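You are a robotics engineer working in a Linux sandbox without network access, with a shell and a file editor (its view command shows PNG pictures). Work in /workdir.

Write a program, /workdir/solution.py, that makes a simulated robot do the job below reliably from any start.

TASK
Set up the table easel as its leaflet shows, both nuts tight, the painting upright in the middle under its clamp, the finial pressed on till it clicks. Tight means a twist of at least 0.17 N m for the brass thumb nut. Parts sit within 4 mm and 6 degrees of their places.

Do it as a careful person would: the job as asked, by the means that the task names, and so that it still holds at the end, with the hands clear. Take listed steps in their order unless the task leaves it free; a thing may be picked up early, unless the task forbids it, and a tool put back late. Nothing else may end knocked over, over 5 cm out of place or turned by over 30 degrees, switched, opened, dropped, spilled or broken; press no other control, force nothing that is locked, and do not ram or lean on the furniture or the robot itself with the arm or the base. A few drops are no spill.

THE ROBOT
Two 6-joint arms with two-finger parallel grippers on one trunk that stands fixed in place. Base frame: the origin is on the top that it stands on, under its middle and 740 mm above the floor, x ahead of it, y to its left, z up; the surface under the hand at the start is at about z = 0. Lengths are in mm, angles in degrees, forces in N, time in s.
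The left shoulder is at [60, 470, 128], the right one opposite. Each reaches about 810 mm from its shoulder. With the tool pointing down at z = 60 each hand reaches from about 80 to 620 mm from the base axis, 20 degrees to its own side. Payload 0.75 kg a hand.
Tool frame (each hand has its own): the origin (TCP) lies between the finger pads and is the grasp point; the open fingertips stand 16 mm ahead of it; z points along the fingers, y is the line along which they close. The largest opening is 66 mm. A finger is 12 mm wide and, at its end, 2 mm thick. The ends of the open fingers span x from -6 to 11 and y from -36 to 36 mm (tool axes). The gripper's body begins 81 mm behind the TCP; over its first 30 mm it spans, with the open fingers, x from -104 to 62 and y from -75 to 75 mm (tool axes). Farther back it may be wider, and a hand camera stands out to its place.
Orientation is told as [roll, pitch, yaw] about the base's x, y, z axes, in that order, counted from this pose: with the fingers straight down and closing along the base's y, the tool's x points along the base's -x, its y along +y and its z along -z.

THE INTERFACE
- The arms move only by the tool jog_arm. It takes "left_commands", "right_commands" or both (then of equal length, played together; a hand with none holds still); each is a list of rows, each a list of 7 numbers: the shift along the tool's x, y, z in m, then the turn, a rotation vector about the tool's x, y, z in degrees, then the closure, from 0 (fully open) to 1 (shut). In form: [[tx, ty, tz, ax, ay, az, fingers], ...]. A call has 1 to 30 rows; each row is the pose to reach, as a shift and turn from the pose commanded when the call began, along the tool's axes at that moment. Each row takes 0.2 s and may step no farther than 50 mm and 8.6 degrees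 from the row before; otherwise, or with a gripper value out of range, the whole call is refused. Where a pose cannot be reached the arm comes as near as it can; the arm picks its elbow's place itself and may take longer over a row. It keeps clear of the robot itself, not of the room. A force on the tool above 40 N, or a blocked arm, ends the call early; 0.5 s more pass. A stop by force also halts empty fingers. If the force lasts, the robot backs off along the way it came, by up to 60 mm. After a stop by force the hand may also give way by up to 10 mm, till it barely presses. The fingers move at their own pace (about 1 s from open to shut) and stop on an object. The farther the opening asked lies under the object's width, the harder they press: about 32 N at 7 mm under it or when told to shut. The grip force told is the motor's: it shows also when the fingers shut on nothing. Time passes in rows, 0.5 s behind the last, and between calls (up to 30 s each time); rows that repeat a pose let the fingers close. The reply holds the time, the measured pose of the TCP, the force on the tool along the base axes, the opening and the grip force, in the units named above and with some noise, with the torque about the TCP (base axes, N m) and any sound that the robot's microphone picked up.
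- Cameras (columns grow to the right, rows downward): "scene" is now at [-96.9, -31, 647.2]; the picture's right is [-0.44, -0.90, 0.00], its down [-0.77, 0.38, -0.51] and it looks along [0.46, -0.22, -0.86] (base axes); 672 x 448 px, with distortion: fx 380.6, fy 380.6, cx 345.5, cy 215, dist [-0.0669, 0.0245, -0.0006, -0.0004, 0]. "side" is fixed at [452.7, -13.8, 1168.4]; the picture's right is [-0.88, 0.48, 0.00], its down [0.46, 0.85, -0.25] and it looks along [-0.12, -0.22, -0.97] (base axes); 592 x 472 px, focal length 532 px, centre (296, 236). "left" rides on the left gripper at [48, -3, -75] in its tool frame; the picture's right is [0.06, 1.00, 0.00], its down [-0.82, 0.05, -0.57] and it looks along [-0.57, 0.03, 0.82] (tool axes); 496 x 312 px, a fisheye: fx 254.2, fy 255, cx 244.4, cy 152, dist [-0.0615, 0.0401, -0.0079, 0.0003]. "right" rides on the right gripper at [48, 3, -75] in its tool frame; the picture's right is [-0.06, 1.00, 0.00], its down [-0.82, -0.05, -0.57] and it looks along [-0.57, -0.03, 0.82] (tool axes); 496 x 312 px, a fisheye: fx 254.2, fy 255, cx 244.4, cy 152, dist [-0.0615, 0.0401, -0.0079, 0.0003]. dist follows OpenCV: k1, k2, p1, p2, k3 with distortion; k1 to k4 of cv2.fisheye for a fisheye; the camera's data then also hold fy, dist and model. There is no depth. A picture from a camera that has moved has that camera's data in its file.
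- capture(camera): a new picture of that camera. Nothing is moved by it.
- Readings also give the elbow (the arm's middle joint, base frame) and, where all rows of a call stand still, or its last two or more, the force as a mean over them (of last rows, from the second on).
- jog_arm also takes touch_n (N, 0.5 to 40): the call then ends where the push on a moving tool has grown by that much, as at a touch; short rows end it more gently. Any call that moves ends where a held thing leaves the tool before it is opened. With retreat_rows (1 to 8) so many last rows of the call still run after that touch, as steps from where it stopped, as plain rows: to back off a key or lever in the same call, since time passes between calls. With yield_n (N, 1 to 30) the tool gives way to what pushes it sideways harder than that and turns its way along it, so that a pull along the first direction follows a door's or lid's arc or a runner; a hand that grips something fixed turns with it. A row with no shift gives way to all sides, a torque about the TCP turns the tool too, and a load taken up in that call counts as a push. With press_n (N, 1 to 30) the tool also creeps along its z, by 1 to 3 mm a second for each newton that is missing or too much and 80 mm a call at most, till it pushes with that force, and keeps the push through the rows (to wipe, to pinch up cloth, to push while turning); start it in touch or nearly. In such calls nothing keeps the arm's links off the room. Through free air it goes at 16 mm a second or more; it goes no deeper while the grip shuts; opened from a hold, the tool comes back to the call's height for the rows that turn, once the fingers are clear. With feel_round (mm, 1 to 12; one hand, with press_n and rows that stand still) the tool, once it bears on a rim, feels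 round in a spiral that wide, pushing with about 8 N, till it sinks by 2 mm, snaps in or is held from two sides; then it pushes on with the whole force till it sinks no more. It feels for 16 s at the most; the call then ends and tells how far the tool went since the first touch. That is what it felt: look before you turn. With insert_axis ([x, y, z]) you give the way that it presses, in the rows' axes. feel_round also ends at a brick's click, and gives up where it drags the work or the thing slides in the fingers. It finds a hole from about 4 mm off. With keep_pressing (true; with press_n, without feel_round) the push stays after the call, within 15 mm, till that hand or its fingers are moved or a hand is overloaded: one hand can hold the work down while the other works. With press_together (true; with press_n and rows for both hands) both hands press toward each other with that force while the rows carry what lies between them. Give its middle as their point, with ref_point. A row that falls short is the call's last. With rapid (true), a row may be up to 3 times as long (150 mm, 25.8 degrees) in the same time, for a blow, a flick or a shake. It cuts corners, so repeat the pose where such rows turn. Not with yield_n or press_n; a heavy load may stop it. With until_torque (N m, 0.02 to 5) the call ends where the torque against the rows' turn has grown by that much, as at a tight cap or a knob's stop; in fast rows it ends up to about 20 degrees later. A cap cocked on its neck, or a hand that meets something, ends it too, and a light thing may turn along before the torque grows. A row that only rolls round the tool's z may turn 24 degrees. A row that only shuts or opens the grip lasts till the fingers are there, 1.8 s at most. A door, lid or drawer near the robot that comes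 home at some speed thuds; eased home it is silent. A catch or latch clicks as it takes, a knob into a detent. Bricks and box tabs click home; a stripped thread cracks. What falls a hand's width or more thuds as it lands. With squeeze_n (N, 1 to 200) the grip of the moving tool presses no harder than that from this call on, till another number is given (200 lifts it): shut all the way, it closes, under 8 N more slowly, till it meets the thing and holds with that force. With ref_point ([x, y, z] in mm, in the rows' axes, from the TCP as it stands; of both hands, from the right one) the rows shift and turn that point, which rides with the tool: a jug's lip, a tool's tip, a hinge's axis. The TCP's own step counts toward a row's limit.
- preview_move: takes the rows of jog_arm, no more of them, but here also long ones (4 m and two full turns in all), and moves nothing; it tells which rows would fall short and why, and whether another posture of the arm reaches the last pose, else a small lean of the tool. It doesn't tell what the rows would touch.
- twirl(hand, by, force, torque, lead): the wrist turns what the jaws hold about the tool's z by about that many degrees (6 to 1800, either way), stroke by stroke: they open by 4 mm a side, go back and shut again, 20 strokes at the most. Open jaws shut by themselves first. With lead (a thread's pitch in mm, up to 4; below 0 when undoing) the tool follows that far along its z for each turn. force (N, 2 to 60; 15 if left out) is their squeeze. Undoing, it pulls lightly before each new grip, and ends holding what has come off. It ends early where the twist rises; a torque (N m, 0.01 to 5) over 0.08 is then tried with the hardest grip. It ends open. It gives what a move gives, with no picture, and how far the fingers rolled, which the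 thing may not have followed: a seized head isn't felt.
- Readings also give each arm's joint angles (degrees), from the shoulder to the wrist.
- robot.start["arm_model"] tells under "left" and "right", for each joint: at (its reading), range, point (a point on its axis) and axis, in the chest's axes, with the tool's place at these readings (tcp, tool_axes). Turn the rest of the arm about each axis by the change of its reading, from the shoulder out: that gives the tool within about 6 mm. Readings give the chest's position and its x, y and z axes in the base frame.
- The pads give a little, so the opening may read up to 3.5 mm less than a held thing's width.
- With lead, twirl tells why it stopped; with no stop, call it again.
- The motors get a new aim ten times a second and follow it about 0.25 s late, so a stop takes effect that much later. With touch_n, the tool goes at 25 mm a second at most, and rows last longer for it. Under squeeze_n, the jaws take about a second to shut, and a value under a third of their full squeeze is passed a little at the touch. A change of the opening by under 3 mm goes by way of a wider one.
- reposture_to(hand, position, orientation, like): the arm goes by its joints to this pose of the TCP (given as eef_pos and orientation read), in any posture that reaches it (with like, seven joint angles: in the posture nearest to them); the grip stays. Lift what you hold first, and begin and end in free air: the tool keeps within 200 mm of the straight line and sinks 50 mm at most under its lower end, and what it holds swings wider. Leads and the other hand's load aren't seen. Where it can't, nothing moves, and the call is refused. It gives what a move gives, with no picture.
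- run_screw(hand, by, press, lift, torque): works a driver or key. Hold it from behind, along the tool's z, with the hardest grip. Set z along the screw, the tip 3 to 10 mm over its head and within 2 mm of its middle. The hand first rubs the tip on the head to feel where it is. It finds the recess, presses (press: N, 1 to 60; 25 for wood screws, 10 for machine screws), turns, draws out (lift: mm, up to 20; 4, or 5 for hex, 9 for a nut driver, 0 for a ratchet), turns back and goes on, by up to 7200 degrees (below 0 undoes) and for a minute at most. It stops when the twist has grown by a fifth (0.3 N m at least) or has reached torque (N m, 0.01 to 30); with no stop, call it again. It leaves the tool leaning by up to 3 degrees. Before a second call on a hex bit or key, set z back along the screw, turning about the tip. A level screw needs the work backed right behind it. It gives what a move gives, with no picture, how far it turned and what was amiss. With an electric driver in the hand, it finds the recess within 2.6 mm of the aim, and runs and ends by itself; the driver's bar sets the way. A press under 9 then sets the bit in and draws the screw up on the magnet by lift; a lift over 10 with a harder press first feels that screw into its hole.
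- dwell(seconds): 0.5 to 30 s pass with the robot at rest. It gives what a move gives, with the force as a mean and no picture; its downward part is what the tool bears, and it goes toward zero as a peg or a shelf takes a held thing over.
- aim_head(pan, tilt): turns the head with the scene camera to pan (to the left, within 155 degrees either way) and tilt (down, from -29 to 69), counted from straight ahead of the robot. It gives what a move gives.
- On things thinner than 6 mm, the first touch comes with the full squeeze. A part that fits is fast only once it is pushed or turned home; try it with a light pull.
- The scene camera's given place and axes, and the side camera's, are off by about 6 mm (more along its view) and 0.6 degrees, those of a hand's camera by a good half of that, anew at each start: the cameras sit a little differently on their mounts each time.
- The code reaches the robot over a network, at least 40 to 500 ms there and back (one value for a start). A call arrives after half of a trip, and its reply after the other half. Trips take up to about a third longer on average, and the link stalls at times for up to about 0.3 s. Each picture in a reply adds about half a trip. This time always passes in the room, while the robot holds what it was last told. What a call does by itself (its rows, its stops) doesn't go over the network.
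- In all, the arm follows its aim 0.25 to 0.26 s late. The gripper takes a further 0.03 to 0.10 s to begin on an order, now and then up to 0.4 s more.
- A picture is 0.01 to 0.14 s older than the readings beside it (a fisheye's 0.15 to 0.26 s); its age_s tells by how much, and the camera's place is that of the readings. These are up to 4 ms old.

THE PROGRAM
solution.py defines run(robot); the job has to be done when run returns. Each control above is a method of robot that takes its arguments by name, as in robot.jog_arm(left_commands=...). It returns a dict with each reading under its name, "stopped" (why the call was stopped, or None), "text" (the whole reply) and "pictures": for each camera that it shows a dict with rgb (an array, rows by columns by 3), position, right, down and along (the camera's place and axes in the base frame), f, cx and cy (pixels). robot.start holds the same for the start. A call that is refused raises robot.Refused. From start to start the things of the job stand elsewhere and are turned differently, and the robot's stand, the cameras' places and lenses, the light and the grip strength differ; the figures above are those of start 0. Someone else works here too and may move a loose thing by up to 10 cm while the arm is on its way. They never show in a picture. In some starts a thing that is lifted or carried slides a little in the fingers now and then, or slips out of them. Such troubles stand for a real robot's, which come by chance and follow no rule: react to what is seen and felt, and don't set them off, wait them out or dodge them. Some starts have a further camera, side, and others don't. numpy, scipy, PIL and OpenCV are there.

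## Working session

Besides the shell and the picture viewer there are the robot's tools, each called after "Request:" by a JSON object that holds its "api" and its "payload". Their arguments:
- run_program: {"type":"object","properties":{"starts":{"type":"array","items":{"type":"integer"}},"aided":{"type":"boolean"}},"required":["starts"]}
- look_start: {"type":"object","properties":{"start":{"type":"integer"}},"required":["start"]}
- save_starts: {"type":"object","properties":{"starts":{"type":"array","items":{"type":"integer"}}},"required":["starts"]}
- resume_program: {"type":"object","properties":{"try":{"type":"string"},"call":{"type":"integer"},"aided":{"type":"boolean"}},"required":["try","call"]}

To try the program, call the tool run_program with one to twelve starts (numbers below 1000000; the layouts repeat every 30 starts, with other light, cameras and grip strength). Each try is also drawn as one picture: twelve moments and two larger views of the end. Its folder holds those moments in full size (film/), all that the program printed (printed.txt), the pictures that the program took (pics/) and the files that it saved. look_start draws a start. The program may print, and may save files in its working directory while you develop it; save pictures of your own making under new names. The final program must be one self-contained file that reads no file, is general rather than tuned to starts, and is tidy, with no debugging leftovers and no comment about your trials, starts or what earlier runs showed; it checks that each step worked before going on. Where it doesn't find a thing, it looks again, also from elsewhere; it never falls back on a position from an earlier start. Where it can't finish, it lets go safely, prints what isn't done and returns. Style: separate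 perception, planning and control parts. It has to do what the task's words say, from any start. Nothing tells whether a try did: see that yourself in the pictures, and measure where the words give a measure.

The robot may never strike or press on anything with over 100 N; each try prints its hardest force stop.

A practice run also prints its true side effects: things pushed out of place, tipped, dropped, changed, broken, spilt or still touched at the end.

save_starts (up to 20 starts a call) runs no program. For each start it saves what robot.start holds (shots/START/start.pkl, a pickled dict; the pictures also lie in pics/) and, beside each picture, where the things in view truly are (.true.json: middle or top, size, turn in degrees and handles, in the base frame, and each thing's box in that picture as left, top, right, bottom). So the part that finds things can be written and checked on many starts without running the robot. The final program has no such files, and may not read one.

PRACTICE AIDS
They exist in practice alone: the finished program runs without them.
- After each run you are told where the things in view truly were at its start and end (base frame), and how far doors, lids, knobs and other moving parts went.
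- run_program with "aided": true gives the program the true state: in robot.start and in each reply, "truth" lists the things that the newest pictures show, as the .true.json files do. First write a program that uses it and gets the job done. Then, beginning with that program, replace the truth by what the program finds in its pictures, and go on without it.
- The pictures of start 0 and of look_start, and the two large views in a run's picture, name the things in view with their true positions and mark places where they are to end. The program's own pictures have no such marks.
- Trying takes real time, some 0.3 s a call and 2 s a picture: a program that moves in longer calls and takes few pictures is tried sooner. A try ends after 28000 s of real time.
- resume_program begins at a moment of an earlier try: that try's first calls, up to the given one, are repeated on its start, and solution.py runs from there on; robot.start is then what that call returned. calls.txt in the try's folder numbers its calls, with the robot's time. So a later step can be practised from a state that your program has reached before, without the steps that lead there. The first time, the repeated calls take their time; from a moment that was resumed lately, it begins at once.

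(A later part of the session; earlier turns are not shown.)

View /workdir/v/a.png

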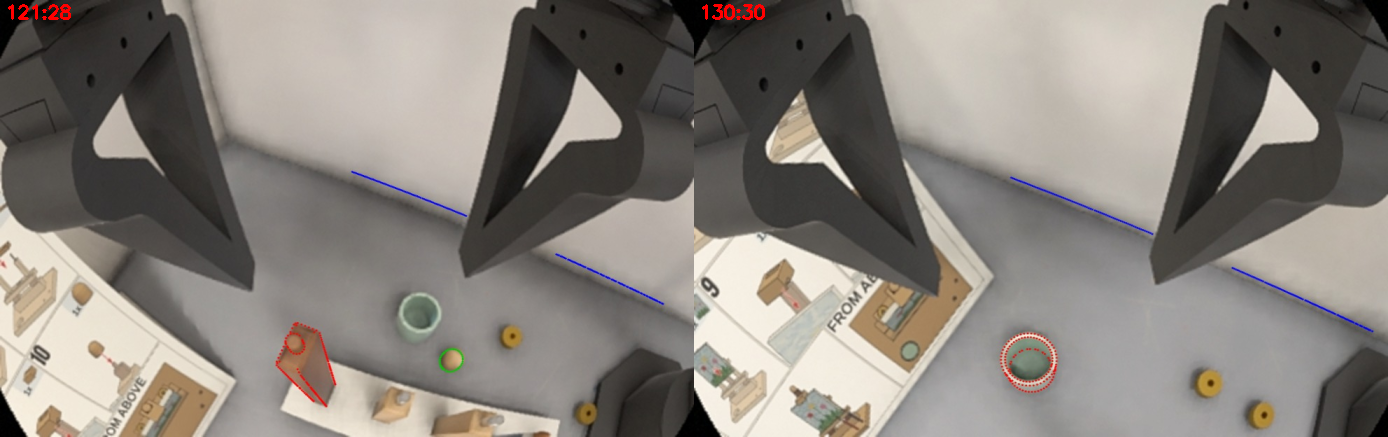

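```bash
cd /workdir && wc -l src/p*.py && cat src/p00_head.py src/p10_geometry.py src/p15_robot.py
```

```text
    10 src/p00_head.py
   312 src/p10_geometry.py
   120 src/p15_robot.py
   134 src/p20_parts.py
   272 src/p30_vision.py
   176 src/p32_find.py
    64 src/p35_calib.py
   160 src/p37_room.py
   341 src/p40_plan.py
   192 src/p50_arm.py
   154 src/p55_scout.py
   286 src/p60_fitter.py
   118 src/p70_job.py
  2339 total
import collections
import contextlib
import functools
import itertools

import cv2
import numpy as np
from scipy.optimize import least_squares
from scipy.spatial import ConvexHull
from scipy.spatial.transform import Rotation
# ----------------------------------------------------------------------------
# Geometry: poses, solids and shapes (mm, degrees, 4 x 4 matrices)
# ----------------------------------------------------------------------------
X, Y, Z = np.eye(3)


def turn(vector):
    """Rotation matrix of a rotation vector."""
    return cv2.Rodrigues(np.radians(np.asarray(vector, float)))[0]


def turn_vector(matrix):
    sine = np.array([matrix[2, 1] - matrix[1, 2], matrix[0, 2] - matrix[2, 0], matrix[1, 0] - matrix[0, 1]]) / 2
    cosine = (matrix[0, 0] + matrix[1, 1] + matrix[2, 2] - 1) / 2
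    if cosine < -0.99:
        return Rotation.from_matrix(matrix[:3, :3]).as_rotvec(degrees=True)
    return np.degrees(np.arctan2(np.linalg.norm(sine), cosine)) * unit(sine)


def pose(position=(0, 0, 0), rotation=None):
    result = np.eye(4)
    result[:3, 3] = position
    if rotation is not None:
        result[:3, :3] = rotation[:3, :3]
    return result


def shift(x=0.0, y=0.0, z=0.0):
    return pose((x, y, z))


def spin(axis, angle):
    return pose(rotation=turn(axis * angle))


def inverse(frame):
    return pose(-frame[:3, :3].T @ frame[:3, 3], frame[:3, :3].T)


def apply(frame, points):
    return np.asarray(points, float) @ frame[:3, :3].T + frame[:3, 3]


def from_twist(twist):
    return pose(twist[:3], turn(twist[3:]))


def to_twist(frame):
    return np.r_[frame[:3, 3], turn_vector(frame)]


def difference(frame, other):
    """The shift and turn that take other to frame, along the axes that both are told in."""
    return np.r_[frame[:3, 3] - other[:3, 3], turn_vector(frame[:3, :3] @ other[:3, :3].T)]


def moved(frame, offset):
    """The frame shifted along the axes that it is told in."""
    return pose(frame[:3, 3] + offset, frame)


def blend(start, end, share):
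    swing = turn_vector(start[:3, :3].T @ end[:3, :3])
    return pose(start[:3, 3] + share * (end[:3, 3] - start[:3, 3]), start[:3, :3] @ turn(share * swing))


def lying(x, y, yaw, z=0.0):
    return pose((x, y, z), turn(Z * yaw))


def yaw_of(frame):
    return np.degrees(np.arctan2(frame[1, 0], frame[0, 0]))


def angle_between(a, b):
    return np.degrees(np.arctan2(np.linalg.norm(np.cross(a, b)), np.dot(a, b)))


def wrapped(angle, period=360.0):
    return (angle + period / 2) % period - period / 2


def unit(vectors):
    return vectors / np.maximum(np.linalg.norm(vectors, axis=-1, keepdims=True), 1e-12)


class Convex:
    """A convex solid: its planes, and points along its creases with the two faces that meet there."""

    SPACING = 2.0

    def __init__(self, normals, offsets, creases, frame, rings=()):
        frame = np.eye(4) if frame is None else frame
        rotation = frame[:3, :3]
        self.frame = frame
        self.normals = np.asarray(normals, float) @ rotation.T
        self.offsets = np.asarray(offsets, float) + self.normals @ frame[:3, 3]
        self.points = apply(frame, creases[0])
        self.tangents, self.face_a, self.face_b = (part @ rotation.T for part in creases[1:])
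        self.rings = np.array(rings, float)
        self.bounds = np.array([creases[0].min(axis=0), creases[0].max(axis=0)])

    def distance(self, points):
        """Signed distance, exact before the faces and a lower bound elsewhere."""
        return (points @ self.normals.T - self.offsets).max(axis=-1)

    def span(self, origins, directions):
        """Where rays enter and leave the solid."""
        rate = directions @ self.normals.T
        rate[np.abs(rate) < 1e-9] = 1e-9
        reach = (self.offsets - origins @ self.normals.T) / rate
        return np.where(rate < 0, reach, -np.inf).max(axis=1), np.where(rate > 0, reach, np.inf).min(axis=1)

    def outline(self, eye):
        """Points, tangents and normals where the sight from eye grazes a turned solid."""
        eye = apply(inverse(self.frame), eye)
        bearing, away = np.arctan2(eye[1], eye[0]), max(np.hypot(eye[0], eye[1]), 1e-6)
        radius, height, slope = self.rings.T
        cosine = (radius + slope * (eye[2] - height)) / away
        radius, height, slope, cosine = (part[np.abs(cosine) < 1] for part in (radius, height, slope, cosine))
        angle = np.r_[bearing + np.arccos(cosine), bearing - np.arccos(cosine)]
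        radius, height, slope = np.tile([radius, height, slope], 2)
        points = np.c_[radius * np.cos(angle), radius * np.sin(angle), height]
        normals = unit(np.c_[np.cos(angle), np.sin(angle), -slope])
        tangents = unit(np.cross(normals, points - eye))
        rotation = self.frame[:3, :3]
        return apply(self.frame, points), tangents @ rotation.T, normals @ rotation.T


def spread(length, spacing):
    """Evenly spaced shares of a length that keep off its ends."""
    count = int(np.clip(round(length / spacing), 2, 48))
    return (np.arange(count) + 0.7) / (count + 0.4)


def polyhedron(corners, frame=None):
    """The convex solid round some corners."""
    corners, creases = np.array(corners, float), []
    hull = ConvexHull(corners)
    for facet, neighbours in enumerate(hull.neighbors):
        for other in neighbours[neighbours > facet]:
            face_a, face_b = hull.equations[[facet, other], :3]
            if face_a @ face_b < 0.999:
                start, end = corners[np.intersect1d(hull.simplices[facet], hull.simplices[other])]
                creases += [(start + share * (end - start), unit(end - start), face_a, face_b)
                            for share in spread(np.linalg.norm(end - start), Convex.SPACING)]
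    planes = np.unique(hull.equations.round(7), axis=0)
    return Convex(planes[:, :3], -planes[:, 3], np.array(creases).transpose(1, 0, 2), frame)


def block(xs, ys, zs, frame=None):
    return polyhedron(list(itertools.product(xs, ys, zs)), frame)


def bevelled(width, depth, height, bevel):
    """An upright bar with a bevel round its top."""
    return polyhedron([(i * (width / 2 - less), j * (depth / 2 - less), z) for i in (-1, 1) for j in (-1, 1)
                       for less, z in ((0, 0), (0, height - bevel), (bevel, height))])


def bar(width, depth, zs, x=0.0, y=0.0, frame=None):
    return block((x - width / 2, x + width / 2), (y - depth / 2, y + depth / 2), zs, frame)


def turned(profile, frame=None, sides=16):
    """A convex solid of revolution about z, from its (radius, height) profile, bottom to top."""
    profile = np.array(profile, float)
    around = np.arange(sides) * 2 * np.pi / sides
    normals, offsets, rings, creases = [Z, -Z], [profile[-1, 1], -profile[0, 1]], [], []
    for (r0, z0), (r1, z1) in zip(profile, profile[1:]):
        slope = (r1 - r0) / (z1 - z0)
        side = unit(np.c_[np.cos(around), np.sin(around), np.full(sides, -slope)])
        normals.extend(side)
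        offsets.extend([(0.99 * r0 - slope * z0) / np.hypot(1, slope)] * sides)
        for share in spread(np.hypot(r1 - r0, z1 - z0), Convex.SPACING):
            rings.append((r0 + share * (r1 - r0), z0 + share * (z1 - z0), slope))
    runs = unit(np.r_[[(1, 0)], np.diff(profile, axis=0), [(-1, 0)]])
    for (radius, height), *pair in zip(profile, runs, runs[1:]):
        count = int(np.clip(2 * np.pi * radius / Convex.SPACING, 16, 48))
        for angle in np.arange(count) * 2 * np.pi / count:
            out = np.array([np.cos(angle), np.sin(angle), 0])
            creases.append((radius * out + height * Z, np.cross(Z, out), *(up * out - wide * Z for wide, up in pair)))
    return Convex(normals, offsets, np.array(creases).transpose(1, 0, 2), frame, rings)


def rod(diameter, zs, x=0.0, y=0.0, frame=None):
    place = shift(x, y) if frame is None else frame @ shift(x, y)
    return turned([(diameter / 2, zs[0]), (diameter / 2, zs[1])], place)


class Bulk:
    """The room that something takes up, as boxes: their frames and half sizes."""

    FAR = 60.0

    def __init__(self, frames=np.zeros((0, 4, 4)), halves=np.zeros((0, 3))):
        self.frames, self.halves = frames, halves

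    @classmethod
    def of(cls, *limits):
        """Boxes from their (low, high) limits along x, y and z."""
        limits = np.array(limits, float)
        return cls(np.array([pose(middle) for middle in limits.mean(axis=2)]), np.ptp(limits, axis=2) / 2)

    @classmethod
    def joined(cls, bulks):
        bulks = [cls(), *bulks]
        return cls(np.concatenate([bulk.frames for bulk in bulks]), np.concatenate([bulk.halves for bulk in bulks]))

    def at(self, frame):
        return Bulk(frame @ self.frames, self.halves)

    def grown(self, margin):
        return Bulk(self.frames, self.halves + margin)

    def lowest(self):
        return (self.frames[:, 2, 3] - (np.abs(self.frames[:, 2, :3]) * self.halves).sum(axis=1)).min(initial=np.inf)

    def gap(self, other):
        """A lower bound of the distance to the other boxes, from their separating axes; FAR at the most."""
        between = other.frames[None, :, :3, 3] - self.frames[:, None, :3, 3]
        radii = np.linalg.norm(self.halves, axis=1)[:, None] + np.linalg.norm(other.halves, axis=1)
        mine, theirs = np.nonzero(np.linalg.norm(between, axis=2) < radii + self.FAR)
        a, b = self.frames[mine, :3, :3], other.frames[theirs, :3, :3]
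        rows_a, rows_b = np.swapaxes(a, 1, 2), np.swapaxes(b, 1, 2)
        crossed = unit(np.cross(rows_a[:, :, None], rows_b[:, None]).reshape(-1, 9, 3))
        axes = np.concatenate([rows_a, rows_b, crossed], axis=1)
        gaps = (np.abs(axes @ between[mine, theirs, :, None]) - np.abs(axes @ a) @ self.halves[mine, :, None]
                - np.abs(axes @ b) @ other.halves[theirs, :, None])
        gaps[np.linalg.norm(axes, axis=2) < 0.5] = -np.inf
        return gaps.max(axis=(1, 2), initial=-np.inf).min(initial=self.FAR)


class Shape:
    """A rigid part: convex solids with convex holes cut out of them."""

    def __init__(self, solids, holes=()):
        self.solids, self.holes = list(solids), list(holes)
        pieces = self.solids + self.holes
        points, tangents, face_a, face_b = (np.concatenate([getattr(piece, name) for piece in pieces])
                                            for name in ("points", "tangents", "face_a", "face_b"))
        corners = [unit(i * face_a + j * face_b) for i, j in itertools.product((1, -1), repeat=2)]
        filled = np.array([self.contains(points + 0.4 * corner) for corner in corners])
        is_crease = filled.sum(axis=0) % 2 == 1
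        outward = unit(sum(np.where(inside[:, None], -corner, corner) for inside, corner in zip(filled, corners)))
        self.points, self.tangents, self.outward = (part[is_crease] for part in (points, tangents, outward))
        self.faces = np.array([face_a, face_b])[:, is_crease]
        hull = np.concatenate([solid.points for solid in self.solids])
        self.low, self.high = hull.min(axis=0), hull.max(axis=0)
        self.centre = (self.low + self.high) / 2
        self.radius = np.linalg.norm(self.high - self.low) / 2
        self.bulk = Bulk(np.array([solid.frame @ pose(solid.bounds.mean(axis=0)) for solid in self.solids]),
                         np.array([np.ptp(solid.bounds, axis=0) / 2 for solid in self.solids]))

    def distance(self, points):
        return np.min([solid.distance(points) for solid in self.solids], axis=0)

    def contains(self, points):
        inside = self.distance(points) < 0
        for hole in self.holes:
            inside &= hole.distance(points) > 0
        return inside

    def edges(self, eye):
        """Sharp creases and outlines as they may show from eye: points, tangents, outward directions."""
        is_sharp = (self.faces[0] * self.faces[1]).sum(axis=1) < 0.5
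        is_outline = (self.faces * (eye - self.points)).sum(axis=2).prod(axis=0) < 0
        parts = [tuple(part[is_sharp | is_outline] for part in (self.points, self.tangents, self.outward))]
        for solid in self.solids:
            if len(solid.rings):
                points, tangents, normals = solid.outline(eye)
                free = ~self.contains(points + 0.3 * normals)
                parts.append((points[free], tangents[free], normals[free]))
        return tuple(np.concatenate(part) for part in zip(*parts))

    def hides(self, points, eye):
        """Whether the shape lies between the points and the eye."""
        directions = eye - points
        length = np.linalg.norm(directions, axis=1)
        directions = directions / length[:, None]
        hidden = np.zeros(len(points), bool)
        near = np.linalg.norm(np.cross(self.centre - points, directions), axis=1) < self.radius
        if not near.any():
            return hidden
        points, directions, length = points[near], directions[near], length[near]
        gaps = [hole.span(points, directions) for hole in self.holes]
        for solid in self.solids:
            enter, leave = solid.span(points, directions)
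            enter, leave = np.maximum(enter, 0), np.minimum(leave, length)
            through = leave - enter
            for gap_in, gap_out in gaps:
                through = through - np.maximum(np.minimum(leave, gap_out) - np.maximum(enter, gap_in), 0)
            hidden[near] |= through > 0.05
        return hidden


class Wires:
    """Straight edges that are known to show, such as those of the fingers in the hand's own camera."""

    def __init__(self, segments):
        points, tangents = [], []
        for start, end in np.array(segments, float):
            shares = spread(np.linalg.norm(end - start), 1.0)
            points.append(start + shares[:, None] * (end - start))
            tangents.append(np.tile(unit(end - start), (len(shares), 1)))
        self.points, self.tangents = np.concatenate(points), np.concatenate(tangents)

    def edges(self, eye):
        return self.points, self.tangents, 0 * self.points

    def hides(self, points, eye):
        return np.zeros(len(points), bool)
# ----------------------------------------------------------------------------
# The robot's build: kinematics, bulk and hand cameras
# ----------------------------------------------------------------------------
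SIDES = ("right", "left")
SHOULDER = {"right": np.array([60.0, -470.0, 128.0]), "left": np.array([60.0, 470.0, 128.0])}
JOINT_SIGNS = {"right": np.ones(6), "left": np.array([-1.0, 1, 1, -1, 1, -1])}
ELBOW_BEND, UPPER_ARM, FOREARM, HAND = 59.55, 300.0, 300.0, 199.7
JOINT_RANGES = np.array([[-120, 120], [-45, 67], [20, 165], [-140, 140], [12, 123], [-171, 171]], float)
POINTING_DOWN = spin(Y, 180)
FULL_OPENING = 66.0
PINCH = np.array([2.5, 0.0, 10.0])
"""The point between the fingers, a little behind their tips, that is put on a part's grasp point."""


def link_frames(side, joints):
    """Frames of the waist, upper arm, elbow, forearm, wrist and tool."""
    waist = pose(SHOULDER[side]) @ spin(Z, joints[0])
    upper = waist @ spin(Y, joints[1])
    elbow = upper @ shift(ELBOW_BEND, 0, UPPER_ARM) @ spin(Y, joints[2] - 90)
    fore = elbow @ spin(X, joints[3])
    wrist = fore @ shift(FOREARM) @ spin(Y, joints[4])
    return waist, upper, elbow, fore, wrist, wrist @ spin(X, joints[5]) @ shift(HAND) @ spin(Y, 90)


def tool_at(side, joints):
    return link_frames(side, joints)[-1]


def joint_rates(side, joints):
    """How the tool shifts and turns (base axes) for a degree of each joint."""
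    frames = link_frames(side, joints)
    axes = np.array([frame[:3, column] for frame, column in zip(frames, (2, 1, 1, 0, 1, 2))])
    levers = np.array([frames[-1][:3, 3] - frame[:3, 3] for frame in frames])
    return np.r_[np.radians(np.cross(axes, levers)).T, axes.T]


def joints_for(side, tool):
    """The elbow-up joint angles that put the tool there, or None beyond the arm's length."""
    wrist = tool[:3, 3] - HAND * tool[:3, 2] - SHOULDER[side]
    reach, upper = np.linalg.norm(wrist), np.hypot(ELBOW_BEND, UPPER_ARM)
    if not 60 < reach < upper + FOREARM - 0.1:
        return None
    bend = np.arctan2(ELBOW_BEND, UPPER_ARM)
    at_shoulder = np.arccos((upper ** 2 + reach ** 2 - FOREARM ** 2) / (2 * upper * reach))
    at_elbow = np.arccos((upper ** 2 + FOREARM ** 2 - reach ** 2) / (2 * upper * FOREARM))
    arm = np.degrees([np.arctan2(wrist[1], wrist[0]), np.arccos(wrist[2] / reach) - at_shoulder - bend,
                      np.pi - at_elbow + bend])
    rest = (turn(Z * arm[0]) @ turn(Y * (arm[1] + arm[2] - 90))).T @ tool[:3, :3] @ turn(Y * -90)
    hand = [np.arctan2(rest[1, 0], -rest[2, 0]), np.arccos(np.clip(rest[0, 0], -1, 1)),
            np.arctan2(rest[0, 1], rest[0, 2])]
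    return np.r_[arm, np.degrees(hand)]


def sag_and_friction(side, joints):
    """By how much each joint hangs off its aim, and how far it trails a moving aim."""
    waist, _, elbow, _, wrist, tool = link_frames(side, joints)
    levers = apply(inverse(waist), [elbow[:3, 3], wrist[:3, 3], apply(tool, -110 * Z)])[:, 0]
    load = levers @ (0.75, 0.35, 1.0) / 580
    return np.array([0, 1.15 * load, 0.35, 0, 0, 0]), np.array([0.15, 0.95 * abs(load), 0.4, 0.16, 0.22, 0.2])


def octagon(width, zs):
    strip = Bulk.of([(-width / 2, width / 2), (-0.21 * width, 0.21 * width), zs])
    return Bulk.joined(strip.at(spin(Z, yaw)) for yaw in (0, 45, 90, 135))


SHOULDER_BULK = Bulk.of([(-28, 28), (-48, 48), (-58, 26)])
UPPER_ARM_BULK = Bulk.of([(-18, 18), (-20, 20), (70, 318)], [(4, 101), (-54, 54), (264, 334)])
FOREARM_BULK = Bulk.of([(0, 200), (-45, 45), (-32, 32)], [(200, 325), (-48, 48), (-35, 35)])
WRIST_BULK = Bulk.of([(-25, 75), (-42, 42), (-45, 45)])
PEDESTAL_BULK = Bulk.joined([octagon(194, (-128, -118)), octagon(136, (-128, -56)), Bulk.of([(-190, 0), (-50, 50), (-128, -70)])])
HAND_BULK = Bulk.of([(-32, 32), (-45, 45), (-111, -78)], [(-22, 22), (-75, 75), (-111, -78)], [(-40, 30), (-32, 32), (-170, -111)],
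                    [(-106, -32), (-25, 25), (-142, -88)], [(20, 64), (-13, 13), (-96, -67)])
FINGER_SLICES = np.array([[(-4, 10), (0, 5), (8, 17)], [(-8, 13), (0.5, 10), (-3, 8)], [(-13, 16), (1.5, 16), (-16, -3)],
                          [(-19, 20), (3, 24), (-32, -16)], [(-26, 27), (4, 42), (-80, -32)]], float)
FINGER_BULKS = [Bulk.of(*(FINGER_SLICES * np.array([1, sign, 1])[:, None])) for sign in (1, -1)]
GUARD_BALLS = np.array([(x, sign * y, z, radius) for sign in (1, -1) for x, y, z, radius in
                        ((-36, 68, -144, 38), (18, 50, -55, -6), (2, 37, -18, -3), (-66, 7, -124, 18))], float)


def guard_gap(side, tool):
    """About how far the hand, as it is read, is from the zone round its pedestal that the robot keeps it out of."""
    centres = apply(tool, GUARD_BALLS[:, :3])
    beside = np.linalg.norm(np.maximum(np.abs(centres[:, :2] - SHOULDER[side][:2]) - (36, 26), 0), axis=1) - 90
    over = centres[:, 2] - 121
    outside = np.hypot(np.maximum(beside, 0), np.maximum(over, 0))
    return np.min(outside + np.minimum(np.maximum(beside, over), 0) - GUARD_BALLS[:, 3])


def fingers_bulk(opening):
    return Bulk.joined(bulk.at(shift(y=sign * opening / 2)) for bulk, sign in zip(FINGER_BULKS, (1, -1)))


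def arm_bulks(side, joints, load):
    """The bulks of the shoulder, upper arm, forearm and hand; load rides along, and is told in the tool's axes."""
    waist, upper, _, fore, wrist, tool = link_frames(side, joints)
    return (SHOULDER_BULK.at(waist), UPPER_ARM_BULK.at(upper), FOREARM_BULK.at(fore),
            Bulk.joined([WRIST_BULK.at(wrist), HAND_BULK.at(tool), load.at(tool)]))


def camera_mount(sign):
    axes = np.array([[0.06 * sign, 0.998, 0], [-0.817, 0.049 * sign, -0.575], [-0.574, 0.034 * sign, 0.818]])
    return pose((48, -3 * sign, -75), Rotation.from_matrix(axes.T).as_matrix())


NOMINAL_MOUNT = {"right": camera_mount(-1), "left": camera_mount(1)}
FINGER_LINES = np.array([[[8.52, 33.35, 17.51], [-1.18, 32.96, 16.44]], [[-3.0, 33.53, 16.44], [-24.69, 39.27, -47.38]],
                         [[6.24, 39.42, 18.35], [16.06, 58.2, -28.59]], [[4.78, 40.09, -26.55], [8.69, 40.96, -43.65]],
                         [[10.22, 40.52, -43.8], [18.56, 42.23, -52.8]], [[17.83, 41.6, -55.02], [6.51, 41.44, -55.13]]])
OPEN_FINGERS = Wires(np.r_[FINGER_LINES, FINGER_LINES * (1, -1, 1)])
FINGER_HULLS = ([(9.5, -0.5, 18.5), (-2, -0.5, 18), (9.5, 2, 18.5), (-2, 2, 18), (22, 4, -38), (22, 17, -25),
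                 (22, 24, -38), (-25, 5.5, -52), (-25, 24, -52)],
                [(21, 3.5, -37), (27, 4.5, -45), (27, 5, -56), (21, 25, -37), (27, 25, -45), (27, 25, -56), (-25, 5.5, -52),
                 (-25, 25, -52), (22, 6, -82), (-22, 6, -82), (22, 40, -82), (-22, 40, -82)])
FINGERS = [Shape([polyhedron(np.multiply(points, (1, sign, 1))) for points in FINGER_HULLS]) for sign in (1, -1)]


def finger_blockers(mount, opening):
    """The fingers as things that hide others, in the hand camera's axes."""
    return [(finger, inverse(mount) @ shift(y=sign * opening / 2)) for finger, sign in zip(FINGERS, (1, -1))]
```

```bash
cd /workdir && cat src/p20_parts.py
```

```text
# ----------------------------------------------------------------------------
# The kit: its parts, how they may be gripped, and the leaflet's steps
# A part's axes: origin in the middle of its foot, x to the right, y to the back, z up.
# ----------------------------------------------------------------------------
Grasp = collections.namedtuple("Grasp", "tool width cost")


def grasps(point, width, yaws, tilts, cost=0.0, pinch=PINCH):
    """Ways to pinch a part at a point: at yaw 0 the fingers close along its y; a tilt raises the hand's camera."""
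    result = []
    for yaw, tilt in itertools.product(yaws, tilts):
        hand = spin(Z, yaw) @ POINTING_DOWN @ spin(Y, tilt) @ pose(-pinch)
        height = max(point[2], TIP_CLEARANCE - fingers_bulk(width).at(hand).lowest())
        result.append(Grasp(shift(point[0], point[1], height) @ hand, width, cost + max(tilt / 35, -tilt / 18)))
    return result


class Kind:
    """A sort of part. Its symmetry is the turn about z that leaves it as it was, 0 for a round one;
    its rests are the turns, besides upright, in which it may come to lie."""

    def __init__(self, name, shape, colour, symmetry, ways=(), rests=(spin(X, 90),)):
        self.name, self.shape, self.symmetry, self.rests = name, shape, symmetry, rests
        self.colours = [colour] * len(shape.solids) if isinstance(colour, str) else colour
        self.turns = [spin(Z, yaw) for yaw in np.arange(0, 360, symmetry or 7.5)]
        self.grasps = sorted((grasp for grasp in ways if HAND_BULK.at(grasp.tool).gap(shape.bulk) > 3),
                             key=lambda grasp: grasp.cost)


TIP_CLEARANCE, SURE_GRASP = 2.5, 3.9
"""How far the fingertips keep off the table; and the cost over which a grasp serves only to shift a part on the table."""
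SLIGHT, ASKANCE = (0, 15, -15, 28, -28), (0, 14, 40, 58)
"""Tilts of the hand. Between the ones named askance, its camera looks along a tall part and can't see the foot."""
BEAM = shift(0, 22.5, 52) @ spin(X, -10)
POST_XS = (-50.0, 50.0)
RED_HOLE, BLUE_HOLE, RECESS = (68.0, -60.5), (96.0, -36.5), (-75.0, -52.5)

BASE = Kind("base", Shape(
    [bar(224, 165, (2, 22)), bar(150, 34, (-38, 0), frame=BEAM)],
    [*(bar(17, 17, (-24, 0), x, 0, BEAM) for x in POST_XS), rod(9, (6, 22), *RED_HOLE), rod(9, (6, 22), *BLUE_HOLE),
     rod(42, (12, 22), *RECESS)]), "light wood", 360)
POST = Kind("post", Shape([bevelled(15.7, 15.7, 129, 1.3), turned([(2.9, 129), (2.9, 154), (2, 155)])]), "light wood", 90,
            grasps((0, 0, 108), 16, [0], ASKANCE))
COLLAR = Kind("collar", Shape([bar(25.8, 25.8, (0, 22))], [bar(17.3, 17.3, (0, 22))]), "dark wood", 90,
              grasps((0, 0, 13), 26, [0], SLIGHT + (40, -40)))
LEDGE = Kind("ledge", Shape(
    [block((-80, 80), (-2.4, 25), (0, 16)), block((-80, 80), (-25, -2.4), (0, 10)), block((-80, 80), (-25, -20), (10, 16))],
    [*(bar(18, 17.2, (0, 16), x, 11) for x in POST_XS), bar(23.6, 13.2, (5, 16), 0, 11)]), "light wood", 360,
             [grasp for x, cost in ((0, 0), (-45, 4), (45, 4)) for grasp in grasps((x, 0, 9), 50, [0, 180], SLIGHT, cost)])
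RAIL = Kind("head rail", Shape([bar(136, 26.6, (0, 14))], [*(rod(7.2, (0, 14), x) for x in POST_XS), bar(23.6, 13.2, (0, 14))]),
            "light wood", 180, grasps((0, 0, 9), 26.6, [0], SLIGHT))
NUT = Kind("nut", Shape([rod(23.4, (3, 14)), rod(12, (0, 3))], [rod(6.3, (0, 14))]), "brass", 0,
           grasps((0, 0, 10), 23.5, [0], SLIGHT + (40,), pinch=PINCH * Z)
           + grasps((0, 0, 10), 23.5, [0], (15, 22, 30, 40), 1, pinch=np.array([4.0, 0, 11]))
           + grasps((0, 0, 9), 23.5, [0], (10, 15, 20, 25, 32), 4, pinch=np.array([7.0, 0, 13])))
MAST = Kind("mast", Shape([bevelled(22, 12, 190, 2.3), turned([(3.5, 190), (3.5, 199), (2.5, 200)])]), "dark wood", 180,
            grasps((0, 0, 140), 22, [90], ASKANCE) + grasps((0, 0, 140), 12, [0], ASKANCE, cost=0.5))
PAINTING = Kind("painting", Shape([bar(130, 14, (0, 150))]), "painted", 360,
                [grasp for x, tilts, cost in ((-46, (0, 8, -12), 0), (46, (54, 66), 0), (-54, (-20, -28, -36), 1))
                 for sign, yaw in ((1, 0), (-1, 180)) for grasp in grasps((sign * x, 0, 134), 14, [yaw], tilts, cost)])
CLAMP = Kind("clamp", Shape(
    [block((-20, 20), (-1.8, 24.5), (0, 20)), block((-20, 20), (-19.7, -1.8), (5.5, 20)),
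     block((-20, 20), (-24.5, -19.7), (0, 20))], [bar(23.8, 13.7, (0, 20), 0, 11.5)]), "light wood", 360,
             grasps((0, 9, 14), 40, [90, 270], SLIGHT) + grasps((0, 0, 12), 49, [0, 180], SLIGHT, cost=1))
FINIAL = Kind("finial", Shape([turned([(10, 0), (11, 3), (11, 11), (9.6, 15.6), (6.4, 19.1), (2, 21)])]), "light wood", 0,
              grasps((0, 0, 9), 22, [0], SLIGHT))
DIPPER = Kind("dipper", Shape([turned([(19.3, 0), (20, 38)])], [rod(34, (4, 38))]), "green", 0,
              grasps((0, 0, 27), 40, [0], SLIGHT + (40, -40)))
BRUSH_SHAPE = Shape([turned([(4, 0), (3.95, 60), (3.6, 88), (3, 106)]), turned([(3, 106), (3.6, 113), (2.65, 121), (0.55, 128)])])
RED_BRUSH, BLUE_BRUSH = (Kind(colour + " brush", BRUSH_SHAPE, colour, 0, grasps((0, 0, 72), 7.6, [0], ASKANCE))
                         for colour in ("red", "blue"))
RACK = Kind("rack", Shape([bar(60, 260, (0, 26))]), "white", 180)
STAND = Kind("stand", Shape([bar(90, 50, (0, 25))]), "white", 180)
LEAFLET = Kind("leaflet", Shape([bar(422, 3, (0, 301), frame=shift(z=2) @ spin(X, -30))]), "printed", 360)
CONTENTS = {RACK: [(kind, shift(0, y, 6)) for kind, y in ((RED_BRUSH, -105.7), (BLUE_BRUSH, -60.7), (POST, -10.7),
                                                          (POST, 44.3), (MAST, 99.3))],
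            STAND: [(PAINTING, shift(z=8))]}
FULL_RACK = Kind("full rack", Shape([*RACK.shape.solids, bar(16, 16, (26, 135), 0, -10.7), bar(16, 16, (26, 135), 0, 44.3),
                                     bar(22, 12, (26, 196), 0, 99.3)]), ["white", "light wood", "light wood", "dark wood"], 360)
FULL_STAND = Kind("full stand", Shape([bar(130, 14, (8, 158)), *STAND.shape.solids]), ["painted", "white"], 360)
FASTENERS = NUT, FINIAL
MISTAKABLE = {LEDGE: (0, 180), CLAMP: (0, 90, 180, 270)}
"""The turns in which a part looks much the same from afar."""

Step = collections.namedtuple("Step", "name kind place gates entry slide snug", defaults=(0.0, np.eye(4)))
"""A part's place in the base's axes, and its gates: the parts that guide it there, each with the point where its
close fit begins. Then two heights over that place: where it first comes level with the easel, and from where it may
be left to slide down by itself. Last, how it is nudged as it is set down."""


def on_beam(name, kind, place, gates, *rest, **named):
    return Step(name, kind, BEAM @ shift(*place), [(guide, apply(BEAM, point)) for guide, point in gates], *rest, **named)


def on_base(name, kind, spot, floor):
    return Step(name, kind, shift(*spot, floor), [("base", np.array([*spot, 22.0]))], 22 - floor)


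def on_table(kind, spot):
    """Putting a part down; a spot over the table's level is a hole in the rack."""
    return Step(kind.name, kind, spot, [], 20.0 if spot[2, 3] > 3 else 0.0)


BASE_STEP = on_table(BASE, np.eye(4))
HANDS = list(zip(("left", "right"), POST_XS))
SHOULDERS, STUDS = ([(hand + " post", (x, 0, height)) for hand, x in HANDS] for height in (104, 130.5))
STEPS = [
    *(on_beam(hand + " post", POST, (x, 0, -24), [("base", (x, 0, 0))], 24) for hand, x in HANDS),
    *(on_beam(hand + " collar", COLLAR, (x, 0, 0), [gate], 131, 55) for (hand, x), gate in zip(HANDS, SHOULDERS)),
    on_beam("ledge", LEDGE, (0, -11, 22), SHOULDERS, 109, 45),
    on_beam("head rail", RAIL, (0, 0, 105), STUDS, 26),
    *(on_beam(hand + " nut", NUT, (x, 0, 119), [gate], 12) for (hand, x), gate in zip(HANDS, STUDS)),
    on_beam("mast", MAST, (0, 0, 27), [("head rail", (0, 0, 119)), ("ledge", (0, 0, 38))], 106),
    on_beam("painting", PAINTING, (0, -21.5, 32), [("ledge", (0, -21.5, 38))], 6, snug=shift(y=2.5) @ spin(X, 2)),
    on_beam("clamp", CLAMP, (0, -11.5, 176.5), [("mast", (0, 0, 216))], 50.5, snug=shift(y=1.5)),
    on_beam("finial", FINIAL, (0, 0, 217), [("mast", (0, 0, 226.5))], 10),
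    on_base("dipper", DIPPER, RECESS, 12),
    on_base("red brush", RED_BRUSH, RED_HOLE, 6),
    on_base("blue brush", BLUE_BRUSH, BLUE_HOLE, 6)]


class Thing:
    """A part in the room, where it was last seen. Once it is on the easel, step tells where it belongs.

    It is rough while its place is in doubt, and fast unless it has still to be screwed or pressed on.
    """

    def __init__(self, kind, frame, holder=None):
        self.kind, self.frame, self.holder, self.step = kind, frame, holder, None
        self.is_rough, self.is_missed, self.is_fast, self.failed_picks = True, False, kind not in FASTENERS, []

    @property
    def bulk(self):
        return self.kind.shape.bulk.at(self.frame)
```

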